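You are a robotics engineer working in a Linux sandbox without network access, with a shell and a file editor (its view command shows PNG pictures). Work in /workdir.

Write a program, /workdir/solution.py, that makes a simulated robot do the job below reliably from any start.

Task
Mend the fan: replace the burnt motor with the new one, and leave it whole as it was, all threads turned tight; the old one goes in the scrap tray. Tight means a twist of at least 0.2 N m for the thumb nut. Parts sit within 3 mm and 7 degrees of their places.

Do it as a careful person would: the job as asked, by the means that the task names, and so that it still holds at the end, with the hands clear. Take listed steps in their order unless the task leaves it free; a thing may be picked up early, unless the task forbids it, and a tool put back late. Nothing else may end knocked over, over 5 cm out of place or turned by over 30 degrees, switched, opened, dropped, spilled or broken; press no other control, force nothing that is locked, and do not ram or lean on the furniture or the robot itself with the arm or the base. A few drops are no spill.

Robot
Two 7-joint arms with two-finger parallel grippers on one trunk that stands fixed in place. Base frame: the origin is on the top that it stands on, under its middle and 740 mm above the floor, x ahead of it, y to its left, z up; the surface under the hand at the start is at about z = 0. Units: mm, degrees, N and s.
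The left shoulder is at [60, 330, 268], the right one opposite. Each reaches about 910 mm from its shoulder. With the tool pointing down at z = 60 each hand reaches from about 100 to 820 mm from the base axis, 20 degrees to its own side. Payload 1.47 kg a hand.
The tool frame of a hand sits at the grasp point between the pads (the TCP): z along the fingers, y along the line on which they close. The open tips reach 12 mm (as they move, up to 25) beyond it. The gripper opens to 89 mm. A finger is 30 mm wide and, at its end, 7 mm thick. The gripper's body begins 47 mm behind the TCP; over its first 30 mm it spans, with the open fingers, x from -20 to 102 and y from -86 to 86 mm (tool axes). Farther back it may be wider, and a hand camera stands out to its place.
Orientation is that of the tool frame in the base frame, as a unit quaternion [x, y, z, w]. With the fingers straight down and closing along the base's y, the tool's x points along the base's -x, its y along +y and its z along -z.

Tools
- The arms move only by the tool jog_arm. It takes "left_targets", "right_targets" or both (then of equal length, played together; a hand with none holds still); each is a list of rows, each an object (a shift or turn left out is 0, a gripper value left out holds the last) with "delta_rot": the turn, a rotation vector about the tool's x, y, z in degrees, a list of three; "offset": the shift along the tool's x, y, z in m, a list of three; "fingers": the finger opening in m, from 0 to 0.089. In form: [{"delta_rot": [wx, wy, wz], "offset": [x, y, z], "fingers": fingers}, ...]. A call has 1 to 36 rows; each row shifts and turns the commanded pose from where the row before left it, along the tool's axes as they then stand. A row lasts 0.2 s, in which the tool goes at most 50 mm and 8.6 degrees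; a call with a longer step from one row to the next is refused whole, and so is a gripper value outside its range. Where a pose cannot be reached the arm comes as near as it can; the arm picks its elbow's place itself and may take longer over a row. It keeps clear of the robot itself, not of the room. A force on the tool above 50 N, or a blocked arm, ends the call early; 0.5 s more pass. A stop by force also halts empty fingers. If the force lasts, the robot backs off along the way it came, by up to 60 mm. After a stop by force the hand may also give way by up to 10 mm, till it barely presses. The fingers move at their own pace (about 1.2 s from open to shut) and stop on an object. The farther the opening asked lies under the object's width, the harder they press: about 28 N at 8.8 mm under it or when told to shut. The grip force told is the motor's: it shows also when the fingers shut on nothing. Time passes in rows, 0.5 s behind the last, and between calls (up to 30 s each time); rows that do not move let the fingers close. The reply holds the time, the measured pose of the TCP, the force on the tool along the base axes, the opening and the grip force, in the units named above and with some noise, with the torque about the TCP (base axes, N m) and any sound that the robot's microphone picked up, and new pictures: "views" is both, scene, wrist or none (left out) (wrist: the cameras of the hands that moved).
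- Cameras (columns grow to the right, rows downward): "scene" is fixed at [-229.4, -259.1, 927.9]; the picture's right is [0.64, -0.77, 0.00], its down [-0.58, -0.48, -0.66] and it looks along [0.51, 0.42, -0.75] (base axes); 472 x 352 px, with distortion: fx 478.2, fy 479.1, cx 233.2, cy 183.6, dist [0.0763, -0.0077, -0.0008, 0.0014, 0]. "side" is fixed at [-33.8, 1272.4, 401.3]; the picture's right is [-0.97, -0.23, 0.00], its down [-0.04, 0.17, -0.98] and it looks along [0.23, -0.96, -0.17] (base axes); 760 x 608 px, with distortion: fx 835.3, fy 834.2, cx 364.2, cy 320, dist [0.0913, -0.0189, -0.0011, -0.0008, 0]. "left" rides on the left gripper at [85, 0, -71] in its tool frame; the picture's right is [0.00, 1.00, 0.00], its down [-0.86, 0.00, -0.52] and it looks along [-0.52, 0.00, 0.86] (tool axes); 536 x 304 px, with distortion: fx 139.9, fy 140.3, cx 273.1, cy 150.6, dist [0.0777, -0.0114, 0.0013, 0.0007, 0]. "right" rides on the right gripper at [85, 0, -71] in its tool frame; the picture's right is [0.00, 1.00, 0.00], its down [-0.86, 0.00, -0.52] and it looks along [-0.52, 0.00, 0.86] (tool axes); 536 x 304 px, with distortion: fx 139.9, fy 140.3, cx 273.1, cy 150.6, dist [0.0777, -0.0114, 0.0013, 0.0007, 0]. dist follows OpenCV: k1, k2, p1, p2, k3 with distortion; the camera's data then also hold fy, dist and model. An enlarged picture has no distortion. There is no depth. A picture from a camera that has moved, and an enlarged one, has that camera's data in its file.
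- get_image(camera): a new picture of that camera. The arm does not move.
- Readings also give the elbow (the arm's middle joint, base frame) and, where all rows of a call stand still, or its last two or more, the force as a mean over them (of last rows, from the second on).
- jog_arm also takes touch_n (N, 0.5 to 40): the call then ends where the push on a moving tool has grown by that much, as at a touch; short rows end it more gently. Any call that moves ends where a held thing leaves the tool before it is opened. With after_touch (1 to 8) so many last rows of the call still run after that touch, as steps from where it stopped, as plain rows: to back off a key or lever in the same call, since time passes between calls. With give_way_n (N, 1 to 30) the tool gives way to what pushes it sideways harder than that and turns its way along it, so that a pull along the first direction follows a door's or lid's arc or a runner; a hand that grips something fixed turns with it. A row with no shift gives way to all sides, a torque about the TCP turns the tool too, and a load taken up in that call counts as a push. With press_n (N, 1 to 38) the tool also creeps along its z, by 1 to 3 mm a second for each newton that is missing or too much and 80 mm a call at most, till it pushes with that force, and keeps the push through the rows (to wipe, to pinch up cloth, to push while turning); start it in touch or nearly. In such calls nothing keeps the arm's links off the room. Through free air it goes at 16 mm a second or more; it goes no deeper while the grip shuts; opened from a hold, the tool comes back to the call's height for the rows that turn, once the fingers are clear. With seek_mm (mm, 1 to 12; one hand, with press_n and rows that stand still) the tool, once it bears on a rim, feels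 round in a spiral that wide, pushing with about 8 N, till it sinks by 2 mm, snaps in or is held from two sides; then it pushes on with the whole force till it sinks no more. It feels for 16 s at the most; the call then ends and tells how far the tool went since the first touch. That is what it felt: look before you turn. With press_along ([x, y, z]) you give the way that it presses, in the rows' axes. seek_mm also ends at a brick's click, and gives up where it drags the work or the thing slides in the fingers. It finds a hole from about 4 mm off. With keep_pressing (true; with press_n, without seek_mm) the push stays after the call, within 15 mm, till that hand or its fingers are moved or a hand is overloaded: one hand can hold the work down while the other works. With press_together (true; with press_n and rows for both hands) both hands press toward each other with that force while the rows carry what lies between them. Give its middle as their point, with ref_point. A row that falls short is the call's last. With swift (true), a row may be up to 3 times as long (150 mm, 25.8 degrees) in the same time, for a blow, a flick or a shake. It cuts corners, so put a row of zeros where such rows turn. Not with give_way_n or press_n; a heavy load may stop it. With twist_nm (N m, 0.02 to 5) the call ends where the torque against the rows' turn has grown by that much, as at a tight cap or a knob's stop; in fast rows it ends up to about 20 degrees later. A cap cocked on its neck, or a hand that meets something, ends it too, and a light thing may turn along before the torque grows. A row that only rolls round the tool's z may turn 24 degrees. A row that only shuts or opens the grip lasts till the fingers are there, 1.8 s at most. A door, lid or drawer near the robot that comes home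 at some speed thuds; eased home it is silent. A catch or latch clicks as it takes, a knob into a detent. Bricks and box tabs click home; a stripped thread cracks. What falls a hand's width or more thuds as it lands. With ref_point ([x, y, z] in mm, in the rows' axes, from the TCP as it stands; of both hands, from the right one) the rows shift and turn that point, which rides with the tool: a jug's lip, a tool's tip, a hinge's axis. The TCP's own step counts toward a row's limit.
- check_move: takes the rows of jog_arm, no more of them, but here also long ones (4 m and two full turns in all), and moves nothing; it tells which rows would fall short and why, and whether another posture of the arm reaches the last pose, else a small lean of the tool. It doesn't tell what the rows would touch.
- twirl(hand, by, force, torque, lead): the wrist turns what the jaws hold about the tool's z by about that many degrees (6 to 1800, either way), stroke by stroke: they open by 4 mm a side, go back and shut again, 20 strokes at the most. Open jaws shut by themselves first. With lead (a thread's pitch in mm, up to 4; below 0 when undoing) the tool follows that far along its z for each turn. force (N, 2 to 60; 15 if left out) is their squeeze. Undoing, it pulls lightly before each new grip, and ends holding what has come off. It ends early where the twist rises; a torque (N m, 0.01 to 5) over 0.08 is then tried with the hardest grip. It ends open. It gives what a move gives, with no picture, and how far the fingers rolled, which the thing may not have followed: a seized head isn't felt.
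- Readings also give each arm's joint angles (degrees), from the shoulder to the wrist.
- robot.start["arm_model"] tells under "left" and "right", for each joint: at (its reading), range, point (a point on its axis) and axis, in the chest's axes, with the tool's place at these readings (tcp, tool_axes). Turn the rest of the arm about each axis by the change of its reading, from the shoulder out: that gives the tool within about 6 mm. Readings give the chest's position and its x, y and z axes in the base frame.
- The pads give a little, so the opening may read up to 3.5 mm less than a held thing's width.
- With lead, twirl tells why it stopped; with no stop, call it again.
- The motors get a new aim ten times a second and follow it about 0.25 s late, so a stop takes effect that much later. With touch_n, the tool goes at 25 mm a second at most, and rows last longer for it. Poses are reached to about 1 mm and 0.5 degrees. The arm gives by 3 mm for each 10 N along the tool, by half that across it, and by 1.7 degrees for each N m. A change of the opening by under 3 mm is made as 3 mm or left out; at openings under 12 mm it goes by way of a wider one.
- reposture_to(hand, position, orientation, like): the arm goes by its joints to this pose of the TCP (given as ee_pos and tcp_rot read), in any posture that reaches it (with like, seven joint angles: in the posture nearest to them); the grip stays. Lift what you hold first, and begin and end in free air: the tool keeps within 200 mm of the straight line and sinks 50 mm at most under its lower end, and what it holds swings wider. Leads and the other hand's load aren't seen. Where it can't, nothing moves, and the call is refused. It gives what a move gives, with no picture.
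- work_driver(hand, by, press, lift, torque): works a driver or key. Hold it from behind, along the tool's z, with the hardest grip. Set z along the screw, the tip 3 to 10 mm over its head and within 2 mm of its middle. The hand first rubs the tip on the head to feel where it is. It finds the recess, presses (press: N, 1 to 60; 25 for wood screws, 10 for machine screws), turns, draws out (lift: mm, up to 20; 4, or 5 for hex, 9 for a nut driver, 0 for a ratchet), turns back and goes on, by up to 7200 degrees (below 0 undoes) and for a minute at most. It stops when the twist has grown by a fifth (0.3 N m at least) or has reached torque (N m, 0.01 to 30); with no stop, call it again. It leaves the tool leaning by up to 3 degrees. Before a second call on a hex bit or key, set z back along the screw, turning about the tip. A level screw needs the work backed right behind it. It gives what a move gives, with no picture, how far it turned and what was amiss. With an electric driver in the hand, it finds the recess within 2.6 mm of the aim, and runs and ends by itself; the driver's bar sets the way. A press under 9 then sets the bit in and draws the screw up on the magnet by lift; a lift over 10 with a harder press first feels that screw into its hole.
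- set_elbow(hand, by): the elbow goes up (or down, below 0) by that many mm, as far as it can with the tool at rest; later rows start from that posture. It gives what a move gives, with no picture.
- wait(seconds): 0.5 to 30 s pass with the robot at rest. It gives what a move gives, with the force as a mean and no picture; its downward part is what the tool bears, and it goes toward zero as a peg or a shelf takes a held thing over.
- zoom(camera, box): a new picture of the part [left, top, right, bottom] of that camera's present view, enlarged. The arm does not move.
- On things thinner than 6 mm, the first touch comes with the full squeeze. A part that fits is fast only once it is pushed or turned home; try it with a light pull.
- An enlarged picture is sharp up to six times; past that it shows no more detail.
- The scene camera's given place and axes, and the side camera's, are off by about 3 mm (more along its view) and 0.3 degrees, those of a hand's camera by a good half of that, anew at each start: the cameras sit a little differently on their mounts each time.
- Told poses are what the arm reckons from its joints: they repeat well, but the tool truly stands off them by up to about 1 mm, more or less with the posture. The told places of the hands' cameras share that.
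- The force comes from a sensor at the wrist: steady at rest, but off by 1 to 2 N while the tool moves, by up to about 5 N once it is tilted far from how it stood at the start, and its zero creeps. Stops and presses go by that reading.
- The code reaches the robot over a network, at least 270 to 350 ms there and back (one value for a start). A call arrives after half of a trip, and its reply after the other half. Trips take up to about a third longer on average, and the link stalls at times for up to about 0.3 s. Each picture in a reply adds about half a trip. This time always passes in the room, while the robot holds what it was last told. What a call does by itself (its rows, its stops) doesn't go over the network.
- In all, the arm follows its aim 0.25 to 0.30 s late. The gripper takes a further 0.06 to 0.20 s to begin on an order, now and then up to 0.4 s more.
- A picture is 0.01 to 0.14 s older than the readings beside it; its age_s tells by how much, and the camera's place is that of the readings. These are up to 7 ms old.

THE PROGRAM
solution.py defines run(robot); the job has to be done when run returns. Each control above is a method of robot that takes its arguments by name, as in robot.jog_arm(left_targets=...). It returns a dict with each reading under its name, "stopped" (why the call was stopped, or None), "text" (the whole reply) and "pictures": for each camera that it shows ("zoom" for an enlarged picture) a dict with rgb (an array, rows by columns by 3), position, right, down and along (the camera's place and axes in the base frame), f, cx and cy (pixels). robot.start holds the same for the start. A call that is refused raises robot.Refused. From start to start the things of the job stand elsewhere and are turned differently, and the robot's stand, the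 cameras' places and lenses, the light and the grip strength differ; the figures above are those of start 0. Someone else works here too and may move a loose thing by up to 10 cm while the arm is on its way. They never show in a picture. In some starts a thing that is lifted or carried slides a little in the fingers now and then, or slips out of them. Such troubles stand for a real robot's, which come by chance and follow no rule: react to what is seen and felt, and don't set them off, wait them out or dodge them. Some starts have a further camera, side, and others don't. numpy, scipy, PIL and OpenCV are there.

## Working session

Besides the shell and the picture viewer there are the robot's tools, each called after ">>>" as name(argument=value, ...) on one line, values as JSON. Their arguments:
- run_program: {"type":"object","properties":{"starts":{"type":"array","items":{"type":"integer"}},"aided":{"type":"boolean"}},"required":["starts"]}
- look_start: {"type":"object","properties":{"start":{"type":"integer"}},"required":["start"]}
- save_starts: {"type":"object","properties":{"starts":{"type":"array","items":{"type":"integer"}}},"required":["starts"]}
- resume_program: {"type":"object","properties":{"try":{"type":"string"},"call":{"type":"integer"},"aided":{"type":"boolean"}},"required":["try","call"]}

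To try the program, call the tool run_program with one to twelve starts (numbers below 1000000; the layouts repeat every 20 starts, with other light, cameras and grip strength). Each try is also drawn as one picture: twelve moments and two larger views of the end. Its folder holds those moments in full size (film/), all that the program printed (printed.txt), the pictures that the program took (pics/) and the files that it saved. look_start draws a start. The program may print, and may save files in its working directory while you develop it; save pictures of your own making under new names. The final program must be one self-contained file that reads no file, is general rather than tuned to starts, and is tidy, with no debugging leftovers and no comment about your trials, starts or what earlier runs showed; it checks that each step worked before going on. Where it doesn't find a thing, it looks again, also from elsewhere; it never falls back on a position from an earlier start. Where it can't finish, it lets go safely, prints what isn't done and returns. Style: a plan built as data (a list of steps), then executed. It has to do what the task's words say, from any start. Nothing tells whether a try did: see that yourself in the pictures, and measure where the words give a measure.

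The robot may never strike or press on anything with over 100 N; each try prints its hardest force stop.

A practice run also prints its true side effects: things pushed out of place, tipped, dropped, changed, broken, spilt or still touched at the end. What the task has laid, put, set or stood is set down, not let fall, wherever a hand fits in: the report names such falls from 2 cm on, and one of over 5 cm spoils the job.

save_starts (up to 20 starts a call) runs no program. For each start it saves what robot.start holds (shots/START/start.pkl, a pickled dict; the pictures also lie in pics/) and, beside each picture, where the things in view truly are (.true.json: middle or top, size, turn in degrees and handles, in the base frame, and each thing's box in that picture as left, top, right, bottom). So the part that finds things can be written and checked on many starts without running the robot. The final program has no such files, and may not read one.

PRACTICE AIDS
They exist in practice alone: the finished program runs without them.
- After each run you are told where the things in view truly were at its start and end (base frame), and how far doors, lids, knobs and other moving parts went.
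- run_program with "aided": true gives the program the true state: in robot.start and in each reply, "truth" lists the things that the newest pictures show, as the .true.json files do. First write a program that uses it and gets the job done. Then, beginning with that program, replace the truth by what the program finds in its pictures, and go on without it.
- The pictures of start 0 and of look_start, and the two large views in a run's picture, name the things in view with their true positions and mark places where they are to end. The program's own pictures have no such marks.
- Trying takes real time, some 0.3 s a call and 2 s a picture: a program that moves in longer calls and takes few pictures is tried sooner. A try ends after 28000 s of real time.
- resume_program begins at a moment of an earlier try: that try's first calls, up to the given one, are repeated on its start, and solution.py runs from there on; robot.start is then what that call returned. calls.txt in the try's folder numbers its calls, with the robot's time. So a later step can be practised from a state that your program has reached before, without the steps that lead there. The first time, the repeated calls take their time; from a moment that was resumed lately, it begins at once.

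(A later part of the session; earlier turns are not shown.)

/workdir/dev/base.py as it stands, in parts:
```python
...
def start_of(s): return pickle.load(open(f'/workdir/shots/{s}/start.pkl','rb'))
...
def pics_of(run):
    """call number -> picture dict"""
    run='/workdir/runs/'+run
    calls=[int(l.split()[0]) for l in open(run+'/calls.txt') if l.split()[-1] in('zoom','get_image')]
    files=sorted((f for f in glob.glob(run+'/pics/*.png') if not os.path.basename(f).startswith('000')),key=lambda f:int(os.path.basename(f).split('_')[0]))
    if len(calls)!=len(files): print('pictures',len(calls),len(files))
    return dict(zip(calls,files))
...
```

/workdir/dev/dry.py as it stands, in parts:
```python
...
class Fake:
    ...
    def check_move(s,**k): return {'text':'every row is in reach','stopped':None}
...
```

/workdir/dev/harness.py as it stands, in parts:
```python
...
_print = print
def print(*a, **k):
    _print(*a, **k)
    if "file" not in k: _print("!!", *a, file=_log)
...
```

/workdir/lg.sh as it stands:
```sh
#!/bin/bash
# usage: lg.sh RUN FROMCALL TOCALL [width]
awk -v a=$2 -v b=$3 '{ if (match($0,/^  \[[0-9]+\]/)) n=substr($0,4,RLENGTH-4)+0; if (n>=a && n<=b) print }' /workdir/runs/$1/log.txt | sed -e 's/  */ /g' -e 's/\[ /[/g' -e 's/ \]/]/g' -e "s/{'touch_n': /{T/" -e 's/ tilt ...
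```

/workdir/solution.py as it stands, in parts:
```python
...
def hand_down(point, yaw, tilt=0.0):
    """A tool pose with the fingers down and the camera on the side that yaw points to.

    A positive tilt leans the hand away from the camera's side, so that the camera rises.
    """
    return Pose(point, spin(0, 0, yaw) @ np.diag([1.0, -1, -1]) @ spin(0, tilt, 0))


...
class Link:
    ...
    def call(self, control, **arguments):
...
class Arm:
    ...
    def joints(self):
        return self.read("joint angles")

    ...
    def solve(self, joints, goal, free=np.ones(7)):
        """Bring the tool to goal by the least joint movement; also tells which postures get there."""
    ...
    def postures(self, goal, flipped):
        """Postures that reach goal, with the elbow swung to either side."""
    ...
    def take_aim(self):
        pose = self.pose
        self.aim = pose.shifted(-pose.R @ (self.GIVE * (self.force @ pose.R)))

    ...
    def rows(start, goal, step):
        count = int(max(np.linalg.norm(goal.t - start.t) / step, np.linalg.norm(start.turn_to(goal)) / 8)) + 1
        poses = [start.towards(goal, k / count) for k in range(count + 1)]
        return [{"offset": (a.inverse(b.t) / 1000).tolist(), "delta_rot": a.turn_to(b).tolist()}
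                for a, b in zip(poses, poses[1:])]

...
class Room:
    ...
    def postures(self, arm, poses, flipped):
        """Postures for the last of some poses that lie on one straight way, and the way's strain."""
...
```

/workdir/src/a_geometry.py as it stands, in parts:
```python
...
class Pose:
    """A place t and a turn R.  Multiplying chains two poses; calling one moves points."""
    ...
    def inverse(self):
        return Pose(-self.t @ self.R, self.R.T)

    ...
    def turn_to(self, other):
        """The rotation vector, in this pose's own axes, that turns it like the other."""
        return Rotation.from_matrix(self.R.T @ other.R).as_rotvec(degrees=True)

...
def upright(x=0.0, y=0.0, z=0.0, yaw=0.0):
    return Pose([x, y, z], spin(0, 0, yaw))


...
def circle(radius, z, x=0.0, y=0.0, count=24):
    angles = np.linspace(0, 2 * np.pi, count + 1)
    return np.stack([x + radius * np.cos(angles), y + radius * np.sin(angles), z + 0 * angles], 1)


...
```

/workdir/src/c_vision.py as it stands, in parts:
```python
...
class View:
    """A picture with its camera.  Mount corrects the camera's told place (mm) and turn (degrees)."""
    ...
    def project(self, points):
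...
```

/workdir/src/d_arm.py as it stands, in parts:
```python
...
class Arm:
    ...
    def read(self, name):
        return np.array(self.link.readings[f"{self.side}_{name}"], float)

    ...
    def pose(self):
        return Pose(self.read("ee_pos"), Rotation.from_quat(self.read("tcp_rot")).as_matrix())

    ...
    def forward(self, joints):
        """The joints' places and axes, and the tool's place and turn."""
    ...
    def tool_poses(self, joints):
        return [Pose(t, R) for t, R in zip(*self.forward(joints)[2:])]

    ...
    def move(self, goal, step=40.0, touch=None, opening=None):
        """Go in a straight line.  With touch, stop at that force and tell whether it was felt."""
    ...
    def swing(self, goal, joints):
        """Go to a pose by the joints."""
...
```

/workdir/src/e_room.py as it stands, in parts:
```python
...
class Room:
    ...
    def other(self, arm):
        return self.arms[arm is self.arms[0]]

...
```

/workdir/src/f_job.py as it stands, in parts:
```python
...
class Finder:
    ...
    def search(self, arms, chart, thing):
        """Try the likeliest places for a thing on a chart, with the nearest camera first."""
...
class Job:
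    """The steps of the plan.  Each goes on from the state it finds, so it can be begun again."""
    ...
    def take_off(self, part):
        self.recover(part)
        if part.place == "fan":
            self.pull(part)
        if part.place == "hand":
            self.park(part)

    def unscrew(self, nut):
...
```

View /workdir/pics/m.png

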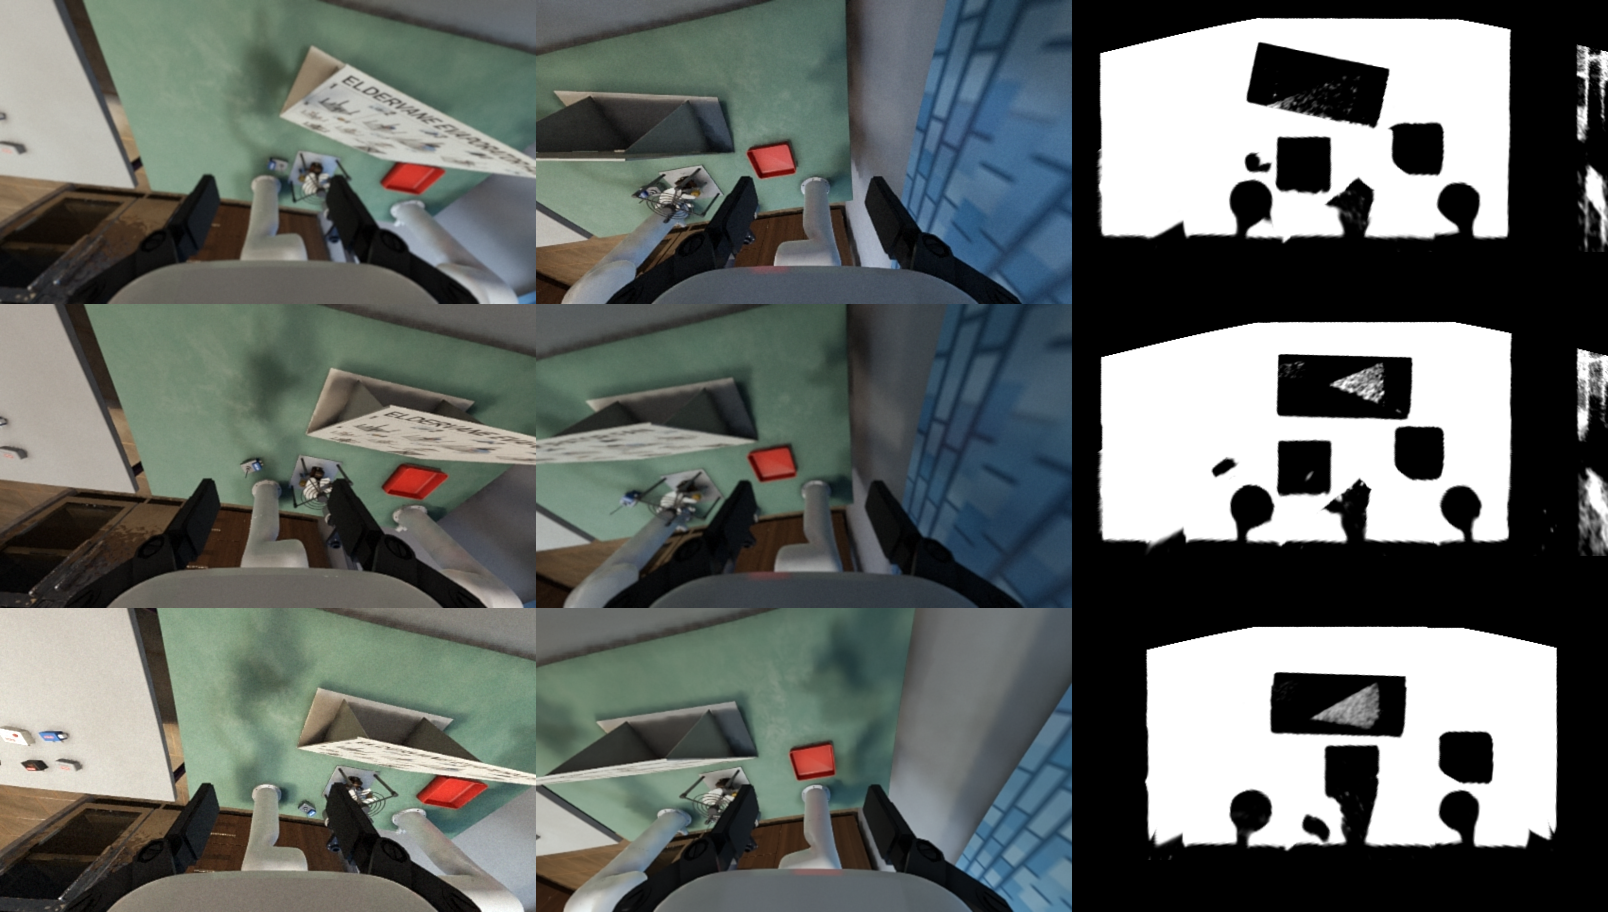

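```bash
cd /workdir && cat > dev/at.py <<'EOF'
exec(open('/workdir/dev/base.py').read())
import re
def job_at(run,call,robot=None):
    s=int(run.split('start')[1])%20
    class R:
        class Refused(Exception): pass
        start=start_of(s)
    job=Job(robot or R()); rd=job.arms[0].link.readings
    for l in open(f'/workdir/runs/{run}/log.txt'):
        m=re.match(r'\s+\[(\d+)\] t=\d+ (.) .*p=\[(.*?)\].* w=(\S+) g=(\S+) j=\[(.*?)\]',l)
        if m and int(m[1])<=call:
            a=job.arms[m[2]=='r']; j=np.array(m[6].split(),float); p=a.tool_poses(j[None])[0]
            rd.update({a.side+'_joint angles':j,a.side+'_ee_pos':np.array(m[3].split(),float),a.side+'_tcp_rot':Rotation.from_matrix(p.R).as_quat(),a.side+'_grip_width':float(m[4]),a.side+'_gripper_force':float(m[5])})
    f=[f for f in sorted(glob.glob(f'/workdir/runs/{run}/state_*.pkl')) if int(f[-8:-4])<=call][-1]; st=pickle.load(open(f,'rb'))
    for k,(p,seat,place,tight) in st['things'].items():
        t=job.things[k]; t.pose=p and Pose(*p); t.seat=seat and Pose(*seat); t.place=place
    job.room.low,job.room.high=st['low'],st['high']
    for a,m in zip(job.arms,st['mounts']): a.mount=m; a.aim=a.pose; a.resting=a.pose.t[2]>370; a.station=a.joints,a.pose; a.rest_posture=a.joints
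    return job
EOF
cat > dev/t1.py <<'EOF'
exec(open('/workdir/dev/at.py').read())
def sw(a,goal,j): print('   swing',a.side,'from',a.joints,a.pose.t,'to',j.round(),goal.t,'other',job.room.other(a).joints); raise KeyError
Arm.swing=sw
for run,c,fn in (('021_start14',69,lambda j:j.take_off(j.things['wheel'])),('021_start14',96,lambda j:j.unscrew(j.things['first nut']))):
    job=job_at(run,c); print(run,c)
    try: fn(job)
    except KeyError: pass
print(job.arms[0].limits.T)
EOF
python dev/t1.py; ./lg.sh 021_start14 66 73 150 | grep -v fit; ./lg.sh 021_start0 15 38 150 | grep -v "fit\|search";  ./lg.sh 021_start19 100 122 150 | grep -v "fit\|search\|!!\|REFU"; ./lg.sh 021_start2 213 236 150 | grep -v "fit\|search\|!!"
```

```text
021_start14 69
   swing left from [  73.    4.    2.  116.    0.   60. -104.] [ 179.6 -140.5  204.5] to [ 76.   5.   0. 115.   0.  60. -34.] [ 178.86 -142.7   205.  ] other [-44. -20.   0. 112.   0.  88.  20.]
021_start14 96
   swing left from [ 73.   5.   3. 115.   0.  60.  76.] [ 178.9 -142.6  204.8] to [ 77.  14.   0. 103.   0.  63.  16.] [ 178.51 -196.7   205.  ] other [-44. -20.   0. 112.   0.  88.  20.]
[[-175. -116. -175.   -3. -175.  -95. -175.]
 [ 175.  118.  175.  181.  175.  178.  175.]]
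 [66] t=122 l repo p=[422.5 82.2 298.8] y-84 l0.3 F=[0. 0.2 -0.1] w=0.0 g=20.2 j=[32 -8 2 114 0 74 -50] 
 [67] t=125 l repo p=[179.6 -140.5 204.5] y-180 l0.2 F=[0. -0.1 -0.2] w=0.0 g=20.1 j=[73 4 2 116 0 60 -104] 
== take_off ['wheel'] call 69 real 203 cpu 10
 [70] REFUSED reposture_to reposture_to was refused: it found no way there; nothing moved
!! Beginning a step again: reposture_to was refused: it found no way there; nothing moved
 [71] t=133 l repo {'LIKE': [76, 5, 0, 115, 0, 60, 146]} p=[179.1 -142.9 204.5] y70 l0.1 F=[-0.2 -0.2 -0.2] w=0.0 g=19.8 j=[71 5 5 115 0 60 146] 
 [72] t=135 l jog_2 [0.03] p=[178.9 -142.5 204.8] y70 l0.1 F=[-0.1 -0.2 -0.2] w=30.0 g=0.1 j=[71 5 5 116 0 60 146] 
 [16] t=30 l repo p=[363.4 277.6 315.] y-59 l1.5 F=[-0.2 -0.1 0.1] w=88.9 g=0.0 j=[-2 -34 8 133 6 81 -56] 
 [17] t=33 l repo p=[322.5 590.6 380.] y65 l0.4 F=[0.1 0. 0.] w=88.9 g=0.0 j=[-44 -20 0 112 0 88 20] 
 [18] t=35 r repo p=[409.1 -95.1 308.2] y-6 l0.2 F=[0. -0.1 0.1] w=88.9 g=0.1 j=[33 -11 1 116 0 76 40] 
 [19] t=37 r repo p=[180.1 109.8 229.6] y-0 l0.0 F=[0.3 -0.1 0.1] w=88.9 g=0.1 j=[75 -3 0 120 0 63 75] 
 [22] REFUSED reposture_to reposture_to was refused: it found no way there; nothing moved
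!! Beginning a step again: reposture_to was refused: it found no way there; nothing moved
 [23] t=42 r repo p=[412.4 -99.8 307.5] y-7 l0.4 F=[0.1 0. -0.1] w=88.9 g=0.0 j=[33 -12 0 116 0 75 40] 
 [24] t=44 r repo p=[424.5 -385.3 379.7] y-14 l0.2 F=[0.2 0. 0.2] w=88.9 g=0.1 j=[-8 -20 0 112 0 88 5] 
 [25] t=46 l repo p=[367.3 284.9 311.5] y33 l0.2 F=[-0.1 0.1 -0.1] w=88.9 g=0.0 j=[8 -33 0 133 0 80 41] 
 [26] t=49 l repo p=[181.3 109.8 230.1] y-0 l0.3 F=[-0.1 0.2 0.] w=88.9 g=0.1 j=[58 -46 2 154 2 72 59] 
 [29] t=54 l repo p=[181.6 109.7 229.8] y180 l0.2 F=[0.1 -0.1 0.] w=88.9 g=0.1 j=[62 -46 0 154 0 72 -119] 
 mount [0.43, 0.36, 0.73, -0.02, 0.06, 0.03] [180.2 110. 0.] y0.1 ERR [0.2 -0. 0.] 0.1
 [32] t=59 l repo p=[367.8 286.2 311.2] y-57 l0.1 F=[-0.2 -0.2 -0.1] w=88.9 g=0.0 j=[9 -33 -1 133 0 80 -49] 
 [33] t=62 l repo p=[322.8 590.3 380.2] y65 l0.1 F=[-0.1 -0.1 0.] w=88.9 g=0.1 j=[-44 -20 0 112 0 88 21] 
 [34] t=64 r repo p=[412.5 -101.1 308.9] y-7 l0.3 F=[-0.1 -0.1 -0.1] w=88.9 g=0.2 j=[32 -11 1 116 0 76 40] 
 [35] t=66 r repo p=[180.2 109.8 230.3] y-0 l0.3 F=[0. -0.1 -0.2] w=88.9 g=0.0 j=[72 -3 2 120 0 63 75] 
 [38] t=73 r repo {'LIKE': [75, -2, 0, 119, 0, 63, -105]} p=[180. 110.2 230.6] y180 l0.2 F=[0. 0.1 -0.1] w=88.9 g=0.2 j=[71 -3 4 120 0 63 -105] 
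 mount [-0.24, 0.41, 1.76, 0.06, 0.0, 0.01] [181. 110.3 0.] y-0.0 ERR [1. 0.3 0.] -0.0
== take_off ['guard'] call 40 real 78 cpu 5
 [100] t=189 r repo p=[364.1 -539.8 380.4] y-52 l0.2 F=[-0.4 0. 0.] w=29.6 g=0.1 j=[-33 -20 -1 112 0 88 18] 
 [101] t=191 l repo p=[293.3 180.9 292.] y-14 l1.0 F=[-0.2 0.2 0.1] w=0.0 g=21.0 j=[36 -40 -2 141 -2 80 21] 
 [102] t=193 l repo p=[179.7 -97.2 204.8] y-60 l0.4 F=[0.3 0.3 0.1] w=0.0 g=21.0 j=[72 -3 2 124 0 59 14] 
 [103] t=195 l jog_2 [0.0368] p=[181. -97.2 204.8] y-60 l0.3 F=[0.4 0.2 0.3] w=36.8 g=0.0 j=[72 -3 2 124 0 59 14] 
 [106] t=197 l jog_3 p=[181. -94.1 109.1] y-60 l0.3 F=[0.2 0.6 -0.2] w=36.8 g=0.0 j=[71 5 3 132 0 43 14] 
 [107] t=200 l jog_7 {T6} p=[180.6 -94.3 82.8] y-60 l0.3 F=[0.1 0.4 -0.3] w=36.8 g=0.1 j=[71 8 3 134 -1 38 15] 
 [108] t=201 l jog_1 p=[180.6 -94.2 82.8] y-60 l0.3 F=[0.2 0.4 -0.3] w=36.8 g=0.2 j=[71 8 3 134 -1 38 15] 
 [109] t=275 l twir {'by': -1800, 'force': 30, 'lead': -1.0} p=[180.1 -94.5 85.1] y81 l0.5 F=[-0.3 0.3 -0.4] w=37.1 g=0.0 j=[60 8 14 133 -2 39 156] fi
 [110] t=350 l twir {'by': -1800, 'force': 30, 'lead': -1.0} p=[179.5 -95.7 87.] y81 l0.6 F=[-0.4 0.7 -0.3] w=36.0 g=0.0 j=[54 8 20 134 -4 38 158] fin
 [111] t=396 l twir {'by': -1800, 'force': 30, 'lead': -1.0} p=[179.5 -94.8 93.3] y81 l0.6 F=[-0.3 1.5 -0.2] w=23.7 g=28.4 j=[53 7 22 134 -4 39 158] i
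 [112] t=398 l jog_5 {T12} p=[179.6 -94.6 105.3] y81 l0.7 F=[-0.2 1.1 -0.6] w=23.7 g=28.4 j=[53 5 22 133 -3 41 157] 
 [113] t=400 l jog_5 p=[179.2 -93.6 205.2] y81 l0.6 F=[0. 0.8 -0.3] w=23.7 g=28.0 j=[52 -5 22 126 2 58 153] 
 [122] t=406 l repo p=[292.2 183.3 292.7] y57 l1.3 F=[-0.4 0.6 -0.3] w=23.7 g=27.7 j=[18 -42 12 141 6 80 82] 
 [213] t=900 l jog_5 {T12} p=[217.9 17.6 64.6] y22 l19.9 F=[-0.3 0.2 -2.7] w=46.0 g=27.4 j=[39 0 16 148 30 41 52] 
 [214] t=902 l jog_8 p=[218. 18.8 205.8] y22 l20.0 F=[0.1 0.3 -2.4] w=46.0 g=28.0 j=[37 -18 14 139 25 68 60] 
 [215] REFUSED reposture_to reposture_to was refused: it found no way there; nothing moved
 [216] t=907 l repo p=[238.5 -331.3 204.5] y89 l20.1 F=[-0.2 0.4 -2.7] w=46.0 g=27.6 j=[92 32 -24 86 25 47 148] 
 [219] t=910 l jog_5 p=[239.9 -328.9 85.7] y90 l19.8 F=[-0.3 -0.1 -2.7] w=46.0 g=28.1 j=[89 40 -18 92 31 33 143] 
 [220] t=913 l jog_7 {T4} p=[240.6 -329. 52.] y90 l19.8 F=[-0.3 0.3 -2.6] w=46.0 g=27.6 j=[88 44 -16 92 32 30 142] 
 [221] t=916 l jog_13 {T2.5} p=[240.6 -329. 40.8] y90 l19.8 F=[0. 0.2 -1.6] w=46.0 g=27.5 j=[87 45 -16 92 33 29 141] @12 TOUCH 
 [222] t=918 l jog_2 [0.058] p=[240.7 -329. 40.7] y90 l19.8 F=[0.2 0.1 0.1] w=57.6 g=0.1 j=[87 45 -16 91 33 29 141] 
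 [223] t=920 l jog_5 {T12} p=[240.8 -328.7 52.7] y90 l19.8 F=[-0.1 0.2 0.4] w=57.6 g=0.0 j=[88 44 -16 92 32 30 142] 
 [224] t=923 l jog_8 p=[240.8 -327.6 204.6] y90 l19.9 F=[0. 0.2 -0.2] w=57.6 g=0.1 j=[91 31 -22 87 24 47 150] 
== put_in ['new motor'] call 224 real 1625 cpu 27
 [225] t=926 l repo p=[312.6 90.7 292.2] y66 l10.8 F=[-0.1 0.2 0.2] w=57.6 g=0.0 j=[52 -35 -8 140 -2 64 111] 
 [226] t=928 l repo p=[384.5 508.4 380.] y45 l0.3 F=[-0.1 0. 0.5] w=57.6 g=0.0 j=[-10 -21 -15 112 -5 88 21] 
 [227] t=930 r repo p=[211.6 -172.7 292.2] y14 l6.5 F=[1.6 0.2 0.2] w=0.0 g=20.2 j=[13 -56 24 145 14 91 13] 
 [228] REFUSED reposture_to reposture_to was refused: it found no way there; nothing moved
 [229] REFUSED reposture_to reposture_to was refused: it found no way there; nothing moved
 [230] REFUSED reposture_to reposture_to was refused: it found no way there; nothing moved
 [231] REFUSED reposture_to reposture_to was refused: it found no way there; nothing moved
 [232] REFUSED reposture_to reposture_to was refused: it found no way there; nothing moved
 [233] REFUSED reposture_to reposture_to was refused: it found no way there; nothing moved
 [234] REFUSED reposture_to reposture_to was refused: it found no way there; nothing moved
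 [235] t=937 l jog_1 p=[384.6 507.9 379.9] y45 l0.1 F=[-0.1 -0.1 0.8] w=57.6 g=0.1 j=[-10 -21 -15 112 -5 88 21] 
 [236] t=939 r repo p=[395.5 -487.1 379.9] y-39 l0.3 F=[1.8 -0.4 0.1] w=0.0 g=19.9 j=[-24 -20 -1 112 0 88 14] 
```

```bash
cd /workdir && cat > dev/exp.sh <<'EOF'
#!/bin/bash
# usage: exp.sh FILE  -> solution.py = sources + arm model + FILE
cd /workdir
cat src/[a-f]_*.py > solution.py
python - >> solution.py <<'PY'
import pickle
s=pickle.load(open('/workdir/shots/0/start.pkl','rb'))
import json,numpy as np
print("_MODEL =", json.dumps(s['arm_model'],default=lambda a:np.asarray(a).tolist()))
print("_LENS =", json.dumps({k:{n:np.asarray(v).tolist() for n,v in s['pictures'][k].items() if n!='rgb'} for k in ('left','right')}))
print("_TOOLS =", json.dumps({k:[np.asarray(s[k+'_ee_pos']).tolist(),np.asarray(s[k+'_tcp_rot']).tolist()] for k in ('left','right')}))
print('''
def resumed_job(robot):
    r = robot.wait(seconds=0.5)
    robot.start.update({k: v for k, v in r.items() if k != "pictures"}); robot.start["arm_model"] = _MODEL
    robot.start["pictures"] = {k: robot.get_image(camera=k)["pictures"][k] for k in ("left", "right")}
    return Job(robot)
''')
PY
cat dev/harness.py $1 >> solution.py
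python -c "compile(open('solution.py').read(),'s','exec')"
EOF
chmod +x dev/exp.sh; cat > dev/x1.py <<'EOF'
def run(robot):
    job = resumed_job(robot); _S["job"] = job; a = job.arms[0]
    def tr(goal, like, tag):
        kw = dict(hand="left", position=goal.t.tolist(), orientation=Rotation.from_matrix(goal.R).as_quat().tolist())
        if like is not None: kw["like"] = like.tolist()
        j0 = a.joints; t0 = a.link.readings["time_s"]
        try:
            a.link.call("reposture_to", **kw); _print(tag, "ok", j0.round().astype(int), "->", a.joints.round().astype(int), round(a.link.readings["time_s"] - t0, 1)); a.take_aim(); return True
        except Trouble as e: _print(tag, "REFUSED", j0.round().astype(int), None if like is None else like.round().astype(int)); return False
    for yaw in (110, 140, 110, 80, 60, 30, 0, 60, 110):
        goal = hand_down([179, -142.7, 205], yaw)
        js = a.postures(goal, False); j = js[np.abs(js[:, 2]).argmin()]
        if not tr(goal, j, f"yaw{yaw}"):
            _print("   ", a.link.call("check_move", left_targets=a.rows(a.aim, goal, 30))["text"][:300])
            tr(goal, j, "   again") or tr(goal, a.solve(a.joints[None], goal)[0][0], "   near") or tr(goal, js[np.abs(js[:, 2] - 30).argmin()], "   j3=30") or tr(goal, None, "   free")
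    for y, yaw in ((-196.7, 60), (-142, 0), (-196.7, 60), (-90, 60), (-196.7, 90)):
        goal = hand_down([179, y, 205], yaw)
        js = a.postures(goal, False); j = js[np.abs(js[:, 2]).argmin()]
        if not tr(goal, j, f"y{y} yaw{yaw}"):
            _print("   ", a.link.call("check_move", left_targets=a.rows(a.aim, goal, 30))["text"][:300])
            tr(goal, j, "   again") or tr(goal, a.solve(a.joints[None], goal)[0][0], "   near") or tr(goal, js[np.abs(js[:, 2] - 30).argmin()], "   j3=30") or tr(goal, None, "   free")
EOF
dev/exp.sh dev/x1.py
```

```text
(no output)
```

>>> resume_program(try="021_start14", call=69)

```text
start 14: the program crashed; ended at 126 s after 0 calls; force stops 0; side effects: none; picture: runs/022_start14/film.png
truly, at the start (base frame, mm): new motor middle [72.0, 138.0, 41.0], turned -161.0 degrees; grommet middle [180.0, -140.0, 45.0], turned -90.0 degrees; motor bridge middle [180.0, -140.0, 46.0], turned -90.0 degrees; fan wheel middle [181.0, -141.0, 86.0], turned -90.0 degrees; thumb nut middle [180.0, -86.0, 60.0], turned -90.0 degrees; thumb nut middle [180.0, -194.0, 60.0], turned -90.0 degrees; fan guard middle [180.0, -140.0, 112.0], turned -90.0 degrees; burnt motor middle [194.0, -140.0, 47.0], turned -90.0 degrees; scrap top [240.0, -500.0, 4.0], turned -90.0 degrees; leaflet middle [435.0, -94.0, 133.0], turned -102.0 degrees; scrap tray middle [240.0, -500.0, 18.0], turned -90.0 degrees; fan frame middle [180.0, -140.0, 53.0], turned -90.0 degrees
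truly, at the end (base frame, mm): new motor middle [72.0, 138.0, 41.0], turned -161.0 degrees; grommet middle [179.0, -143.0, 45.0], turned -91.0 degrees; motor bridge middle [179.0, -143.0, 46.0], turned -91.0 degrees; fan wheel middle [179.0, -144.0, 86.0], turned -91.0 degrees; thumb nut middle [179.0, -89.0, 60.0], turned -91.0 degrees; thumb nut middle [178.0, -197.0, 60.0], turned -91.0 degrees; fan guard middle [236.0, 119.0, 14.0], turned -90.0 degrees; burnt motor middle [192.0, -143.0, 47.0], turned -91.0 degrees; scrap top [240.0, -500.0, 4.0], turned -90.0 degrees; fan frame middle [179.0, -143.0, 53.0], turned -91.0 degrees; leaflet middle [435.0, -94.0, 133.0], turned -102.0 degrees; scrap tray middle [240.0, -500.0, 18.0], turned -90.0 degrees
module_as_main
  File "<frozen runpy>", line 88, in _run_code
          ~~~~~~~~~~~~~~^^^^^^^^^^^^^^^
  File "<frozen runpy>", line 294, in run_path
  File "<frozen runpy>", line 98, in _run_module_code
  File "<frozen runpy>", line 88, in _run_code
  File "solution.py", line 1467, in <module>
    _MODEL = {"left": {"at": [-39.44, -20.49, 19.6, 125.21, 6.98, 74.24, 157.12], "range": [[-175.0, 175.0], [-116.0, 118.0], [-175.0, 175.0], [-3.0, 181.0], [-175.0, 175.0], [-95.0, 178.0], [-175.0, 175.0]], "point": [[60.0, 330.0, 0.0], [60.0, 330.0, 0.0], [-19.2, 264.8, 274.5], [27.7, 280.7, 291.8], [354.3, 408.3, 273.2], [354.3, 408.3, 273.2], [424.4, 437.9, 176.2]], "axis": [[0.0, 0.0, -1.0], [-0.6352, 0.7723, 0.0], [0.2704, 0.2224, -0.9367], [-0.3557, 0.9272, 0.1175], [-0.8868, -0.3745, 0.2706], [-0.3889, 0.9213, 0.0004], [-0.0008, -0.0008, 1.0]], "slides": [false, false, false, false, false, false, false], "tcp": [424.6, 438.1, 26.4], "tool_axes": [[-1.0, -0.0002, -0.0008], [-0.0002, 1.0, 0.0008], [0.0008, 0.0008, -1.0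]]}, "right": {"at": [28.18, 6.84, 10.9, 93.84, -1.3, 79.47, -140.72], "range": [[-175.0, 175.0], [-116.0, 118.0], [-175.0, 175.0], [-3.0, 181.0], [-175.0, 175.0], [-95.0, 178.0], [-175.0, 175.0]], "point": [[60.0, -330.0, 0.0], [60.0, -330.0, 0.0], [90.7, -313.5, 291.0], [131.2, -280.6, 284.8], [404.0, -60.0, 298.3], [404.0, -60.0, 298.3], [462.9, -11.9, 201.3]], "axis": [[0.0, 0.0, 1.0], [-0.4723, 0.8814, 0.0], [0.1049, 0.0562, 0.9929], [-0.6292, 0.7769, 0.0225], [0.7614, 0.622, -0.1831], [-0.6326, 0.7745, 0.0002], [-0.0003, 0.0, -1.0]], "slides": [false, false, false, false, false, false, false], "tcp": [462.8, -11.9, 51.5], "tool_axes": [[-1.0, 0.0007, 0.0003], [0.0007, 1.0, 0.0], [-0.0003, 0.0, -1.0]]}}
                                                                                                                                                                                                                                                                                                                                                                                                                                                                                                                                                                                           ^^^^^
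NameError: name 'false' is not defined. Did you mean: 'False'?
```

```bash
cd /workdir && sed -i 's/^print("_MODEL =", /print("false = False; _MODEL =", /' dev/exp.sh && dev/exp.sh dev/x1.py && python -c "import runpy;runpy.run_path('solution.py')" && rm -f log.txt
```

```text
(no output)
```

>>> resume_program(try="021_start14", call=69)

```text
start 14: the program ran to its end; ended at 169 s after 32 calls; force stops 0; side effects: none; picture: runs/023_start14/film.png
truly, at the start (base frame, mm): new motor middle [72.0, 138.0, 41.0], turned -161.0 degrees; grommet middle [180.0, -140.0, 45.0], turned -90.0 degrees; motor bridge middle [180.0, -140.0, 46.0], turned -90.0 degrees; fan wheel middle [181.0, -141.0, 86.0], turned -90.0 degrees; thumb nut middle [180.0, -86.0, 60.0], turned -90.0 degrees; thumb nut middle [180.0, -194.0, 60.0], turned -90.0 degrees; fan guard middle [180.0, -140.0, 112.0], turned -90.0 degrees; burnt motor middle [194.0, -140.0, 47.0], turned -90.0 degrees; scrap top [240.0, -500.0, 4.0], turned -90.0 degrees; leaflet middle [435.0, -94.0, 133.0], turned -102.0 degrees; scrap tray middle [240.0, -500.0, 18.0], turned -90.0 degrees; fan frame middle [180.0, -140.0, 53.0], turned -90.0 degrees
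truly, at the end (base frame, mm): new motor middle [72.0, 138.0, 41.0], turned -161.0 degrees; grommet middle [179.0, -143.0, 45.0], turned -91.0 degrees; motor bridge middle [179.0, -143.0, 46.0], turned -91.0 degrees; fan wheel middle [179.0, -144.0, 86.0], turned -91.0 degrees; thumb nut middle [179.0, -89.0, 60.0], turned -91.0 degrees; thumb nut middle [178.0, -197.0, 60.0], turned -91.0 degrees; fan guard middle [236.0, 119.0, 14.0], turned -90.0 degrees; burnt motor middle [192.0, -143.0, 47.0], turned -91.0 degrees; scrap top [240.0, -500.0, 4.0], turned -90.0 degrees; fan frame middle [179.0, -143.0, 53.0], turned -91.0 degrees; leaflet middle [435.0, -94.0, 133.0], turned -102.0 degrees; scrap tray middle [240.0, -500.0, 18.0], turned -90.0 degrees
 77    5   -1  115    0   60 -175] -> [ 72   5   4 115   0  60 156] 7.4
yaw60 ok [ 72   5   4 115   0  60 156] -> [ 71   5   5 115   0  60 136] 1.5
yaw30 ok [ 71   5   5 115   0  60 136] -> [ 70   5   6 115  -1  60 106] 1.6
yaw0 ok [ 70   5   6 115  -1  60 106] -> [ 68   5   8 115  -1  60  76] 1.7
yaw60 ok [ 68   5   8 115  -1  60  76] -> [ 69   5   7 115  -1  60 136] 2.2
yaw110 ok [ 69   5   7 115  -1  60 136] -> [  72    5    4  115    0   60 -174] 7.1
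y-196.7 yaw60 REFUSED [  72    5    4  115    0   60 -174] [ 77  14   0 103   0  63 137]
    left hand would fall short: row 5, 6, 7 (row 5: the arm would meet the other arm; short by 8.0 mm and 7.0 degrees; no clear posture reaches the last pose from here; it does with the tool turned by [-13.0, 7.0, 0.0] degrees about the base axes)
   again REFUSED [  72    5    4  115    0   60 -174] [ 77  14   0 103   0  63 137]
   near REFUSED [  72    5    4  115    0   60 -174] [  70   15    8  103   -2   63 -221]
   j3=30 REFUSED [  72    5    4  115    0   60 -174] [ 50  16  30 103  -9  63 144]
   free REFUSED [  72    5    4  115    0   60 -174] None
y-142 yaw0 ok [  72    5    4  115    0   60 -174] -> [ 74   4   2 116   0  60  76] 7.8
y-196.7 yaw60 REFUSED [ 74   4   2 116   0  60  76] [ 77  14   0 103   0  63 137]
    left hand would fall short: row 5, 6, 7, 8 (row 5: the arm would meet the other arm; short by 7.0 mm and 8.0 degrees; no clear posture reaches the last pose from here; it does with the tool turned by [-13.0, 7.0, 0.0] degrees about the base axes)
   again REFUSED [ 74   4   2 116   0  60  76] [ 77  14   0 103   0  63 137]
   near REFUSED [ 74   4   2 116   0  60  76] [ 79  14  -1 103   0  63 137]
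   j3=30 REFUSED [ 74   4   2 116   0  60  76] [ 50  16  30 103  -9  63 144]
   free REFUSED [ 74   4   2 116   0  60  76] None
y-90 yaw60 ok [ 74   4   2 116   0  60  76] -> [ 72  -5   2 126   0  58 134] 4.1
y-196.7 yaw90 REFUSED [ 72  -5   2 126   0  58 134] [ 77  14   0 103   0  63 167]
    left hand would fall short: row 4 (row 4: the arm would meet the other arm; short by 23.0 mm and 7.0 degrees; no clear posture reaches the last pose from here; it does with the tool turned by [0.0, 15.0, 0.0] degrees about the base axes)
   again REFUSED [ 72  -5   2 126   0  58 134] [ 77  14   0 103   0  63 167]
   near REFUSED [ 72  -5   2 126   0  58 134] [ 74  14   4 103  -1  63 168]
   j3=30 REFUSED [ 72  -5   2 126   0  58 134] [ 51  16  30 103  -9  63 174]
   free REFUSED [ 72  -5   2 126   0  58 134] None
```

```bash
cd /workdir && cat > dev/x1.py <<'EOF'
import re
def run(robot):
    job = resumed_job(robot); _S["job"] = job; a, b = job.arms; out = []
    g = hand_down([300, -60, 260], 0); js = a.postures(g, False); a.swing(g, js[np.abs(js[:, 2]).argmin()])
    def probe(arm, start, step, n=33):
        p = arm.pose; mid = Pose([start.t[0], start.t[1], max(start.t[2], 200)], start.R)
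        rows = [{"offset": (x.inverse(y.t) / 1000).tolist(), "delta_rot": x.turn_to(y).tolist()} for x, y in ((arm.aim, mid), (mid, start))]
        rows += [{"offset": (step @ start.R / 1000).tolist()}] * n
        t = robot.check_move(**{arm.side + "_targets": rows})["text"]
        m = re.search(r"\(row (\d+): (.*?);", t)
        out.append(dict(side=arm.side, start=(start.t, start.R), step=step, text=t, other=job.room.other(arm).joints, joints=arm.joints, opening=arm.opening))
        return (int(m[1]) - 2, m[2]) if m else (None, "")
    for j1 in (None, 0):
        if j1 is not None:
            g = hand_down([430, -330, 380], 0); js = b.postures(g, False); b.swing(g, js[np.abs(js[:, 2]).argmin()])
            g = hand_down([300, 60, 260], 0); a.move(g)
        _print("other", b.joints)
        for z, turn in ((205, 0), (140, 0), (80, 0), (20, 0), (300, 0), (205, -90), (205, -179)) if j1 is None else ((205, 0), (80, 0)):
            line = []
            for bearing in (15, 30, 45, 60, 75, 90, 105):
                d = upright(yaw=bearing)([1, 0, 0]); r0 = 290
                k, why = probe(a, hand_down([*(b.shoulder + d * r0)[:2], z], bearing + turn), -6 * d)
                line.append(f"{r0 - 6 * k if k is not None else 0}{'' if 'other arm' in why else '(' + why[-12:] + ')'}")
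            _print(z, turn, *line)
    _pk.dump(out, open("probes.pkl", "wb"))
EOF
dev/exp.sh dev/x1.py
```

```text
(no output)
```

>>> resume_program(try="021_start14", call=69)

```text
start 14: the program ran to its end; ended at 156 s after 69 calls; force stops 0; side effects: none; picture: runs/024_start14/film.png
truly, at the start (base frame, mm): new motor middle [72.0, 138.0, 41.0], turned -161.0 degrees; grommet middle [180.0, -140.0, 45.0], turned -90.0 degrees; motor bridge middle [180.0, -140.0, 46.0], turned -90.0 degrees; fan wheel middle [181.0, -141.0, 86.0], turned -90.0 degrees; thumb nut middle [180.0, -86.0, 60.0], turned -90.0 degrees; thumb nut middle [180.0, -194.0, 60.0], turned -90.0 degrees; fan guard middle [180.0, -140.0, 112.0], turned -90.0 degrees; burnt motor middle [194.0, -140.0, 47.0], turned -90.0 degrees; scrap top [240.0, -500.0, 4.0], turned -90.0 degrees; leaflet middle [435.0, -94.0, 133.0], turned -102.0 degrees; scrap tray middle [240.0, -500.0, 18.0], turned -90.0 degrees; fan frame middle [180.0, -140.0, 53.0], turned -90.0 degrees
truly, at the end (base frame, mm): new motor middle [72.0, 138.0, 41.0], turned -161.0 degrees; grommet middle [179.0, -143.0, 45.0], turned -91.0 degrees; motor bridge middle [179.0, -143.0, 46.0], turned -91.0 degrees; fan wheel middle [179.0, -144.0, 86.0], turned -91.0 degrees; thumb nut middle [179.0, -89.0, 60.0], turned -91.0 degrees; thumb nut middle [178.0, -197.0, 60.0], turned -91.0 degrees; fan guard middle [236.0, 119.0, 14.0], turned -90.0 degrees; burnt motor middle [192.0, -143.0, 47.0], turned -91.0 degrees; scrap top [240.0, -500.0, 4.0], turned -90.0 degrees; leaflet middle [435.0, -94.0, 133.0], turned -102.0 degrees; fan frame middle [179.0, -143.0, 53.0], turned -91.0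 degrees
other [-44.3 -20.   -0.1 112.   -0.2  88.   20.5]
205 0 164 182 194 194 188 182 296(robot's body)
140 0 170 182 188 188 170 170 296(robot's body)
80 0 152 164 170 176 170 170 296(robot's body)
20 0 152 164 170 170 158 290(robot's body) 296(robot's body)
300 0 140 158 176 182 188 188 284(robot's body)
205 -90 164 176 182 188 188 188 296(robot's body)
205 -179 206 236 242 242 236 206 296(robot's body)
other [ -0.3 -20.    0.2 112.    0.   88.1   0. ]
205 0 116 128 140 164 182 194 296(robot's body)
80 0 122(robot's body) 116 122 146 164 170 296(robot's body)
```

```bash
cd /workdir && cat > dev/t1.py <<'EOF'
exec(open('/workdir/dev/at.py').read())
job=job_at('021_start5',51); a=job.arms[1]
for j in ([-21,-21,-1,123,18,80,-15],[-22,-21,0,123,16,80,-10],[65,-35,5,158,50,34,107],[65,-35,5,158,48,35,106]):
    pl,ax,t,R=a.forward(np.array([j],float)); print(j,'\n',pl[0,1:].round().tolist(),t.round(),'j4 axis',ax[0,3],'j6',ax[0,5],'cam',Pose(t[0],R[0])([100,0,-80]))
P=pics_of('021_start5'); v=View(pic(P[6])); im=cv2.resize((255*(v.rgb/255)**.6).astype(np.uint8),None,fx=3,fy=3,interpolation=cv2.INTER_CUBIC)
for y in (-480,-500,-520):
    for p in v.project(np.array([[x,y,0] for x in range(0,600,40)])): cv2.circle(im,tuple(((p+.5)*3).astype(int).tolist()),1,(255,0,0),-1)
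cv2.imwrite('pics/m.png',im[:800,600:1400,::-1])
EOF
python dev/t1.py; grep -h "leant" runs/021_start*/log.txt | sed 's/.*stopped/stopped/' | sort | uniq -c | head -5
```

```text
[-21, -21, -1, 123, 18, 80, -15] 
 [[60.0, -330.0, 268.0], [-38.0, -292.0, 542.0], [7.0, -311.0, 560.0], [333.0, -442.0, 565.0], [333.0, -442.0, 565.0], [411.0, -446.0, 469.0]] [[ 424. -401.  327.]] j4 axis [0.37 0.93 0.01] j6 [0.41 0.86 0.31] cam [ 515.22 -443.46  406.78]
[-22, -21, 0, 123, 16, 80, -10] 
 [[60.0, -330.0, 268.0], [-38.0, -291.0, 542.0], [8.0, -309.0, 560.0], [333.0, -441.0, 565.0], [333.0, -441.0, 565.0], [410.0, -447.0, 468.0]] [[ 421. -408.  324.]] j4 axis [ 0.38  0.93 -0.  ] j6 [0.41 0.87 0.27] cam [ 511.58 -455.12  401.83]
[65, -35, 5, 158, 50, 34, 107] 
 [[60.0, -330.0, 268.0], [-11.0, -482.0, 508.0], [3.0, -442.0, 538.0], [126.0, -136.0, 416.0], [126.0, -136.0, 416.0], [173.0, -41.0, 354.0]] [[145.  50. 238.]] j4 axis [-0.93  0.36 -0.05] j6 [-0.48  0.63  0.61] cam [180.78 -73.21 236.61]
[65, -35, 5, 158, 48, 35, 106] 
 [[60.0, -330.0, 268.0], [-11.0, -482.0, 508.0], [3.0, -442.0, 538.0], [126.0, -136.0, 416.0], [126.0, -136.0, 416.0], [171.0, -41.0, 353.0]] [[142.  47. 235.]] j4 axis [-0.93  0.36 -0.05] j6 [-0.51  0.63  0.59] cam [183.48 -74.62 236.26]
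      1   [59] t=108 l repo  p=[323.5 589.4 379.7] y65 l0.0 F=[-0.3  0.1 -0.3] w=31.5 g=27.5 j=[-45 -20   1 112   0  88  20]  the right forearm leant on something, up to 5 N | hardest press of base, trunk or arm so far: 36 N
      1   [63] t=120 l repo {'LIKE': [21, -54, 16, 131, 13, 102, -147]} p=[180.4 158.7 380.5] y180 l0.3 F=[-0.5 -0.3 -0.2] w=32.1 g=28.0 j=[  25  -53   15  130   12  102 -144]  the right forearm leant on something, up to 11 N | hardest press of base, trunk or arm so far: 59 N
      1   [64] t=124 l repo  p=[323.6 590.3 379.9] y65 l0.1 F=[-0.3 -0.2 -0.3] w=32.1 g=28.1 j=[-44 -20   0 112   0  88  21]  the right forearm leant on something, up to 15 N | hardest press of base, trunk or arm so far: 59 N
     15 stopped (right hand): the arm was blocked (forearm on some
      1 stopped (right hand): the arm was blocked; the commanded p
```

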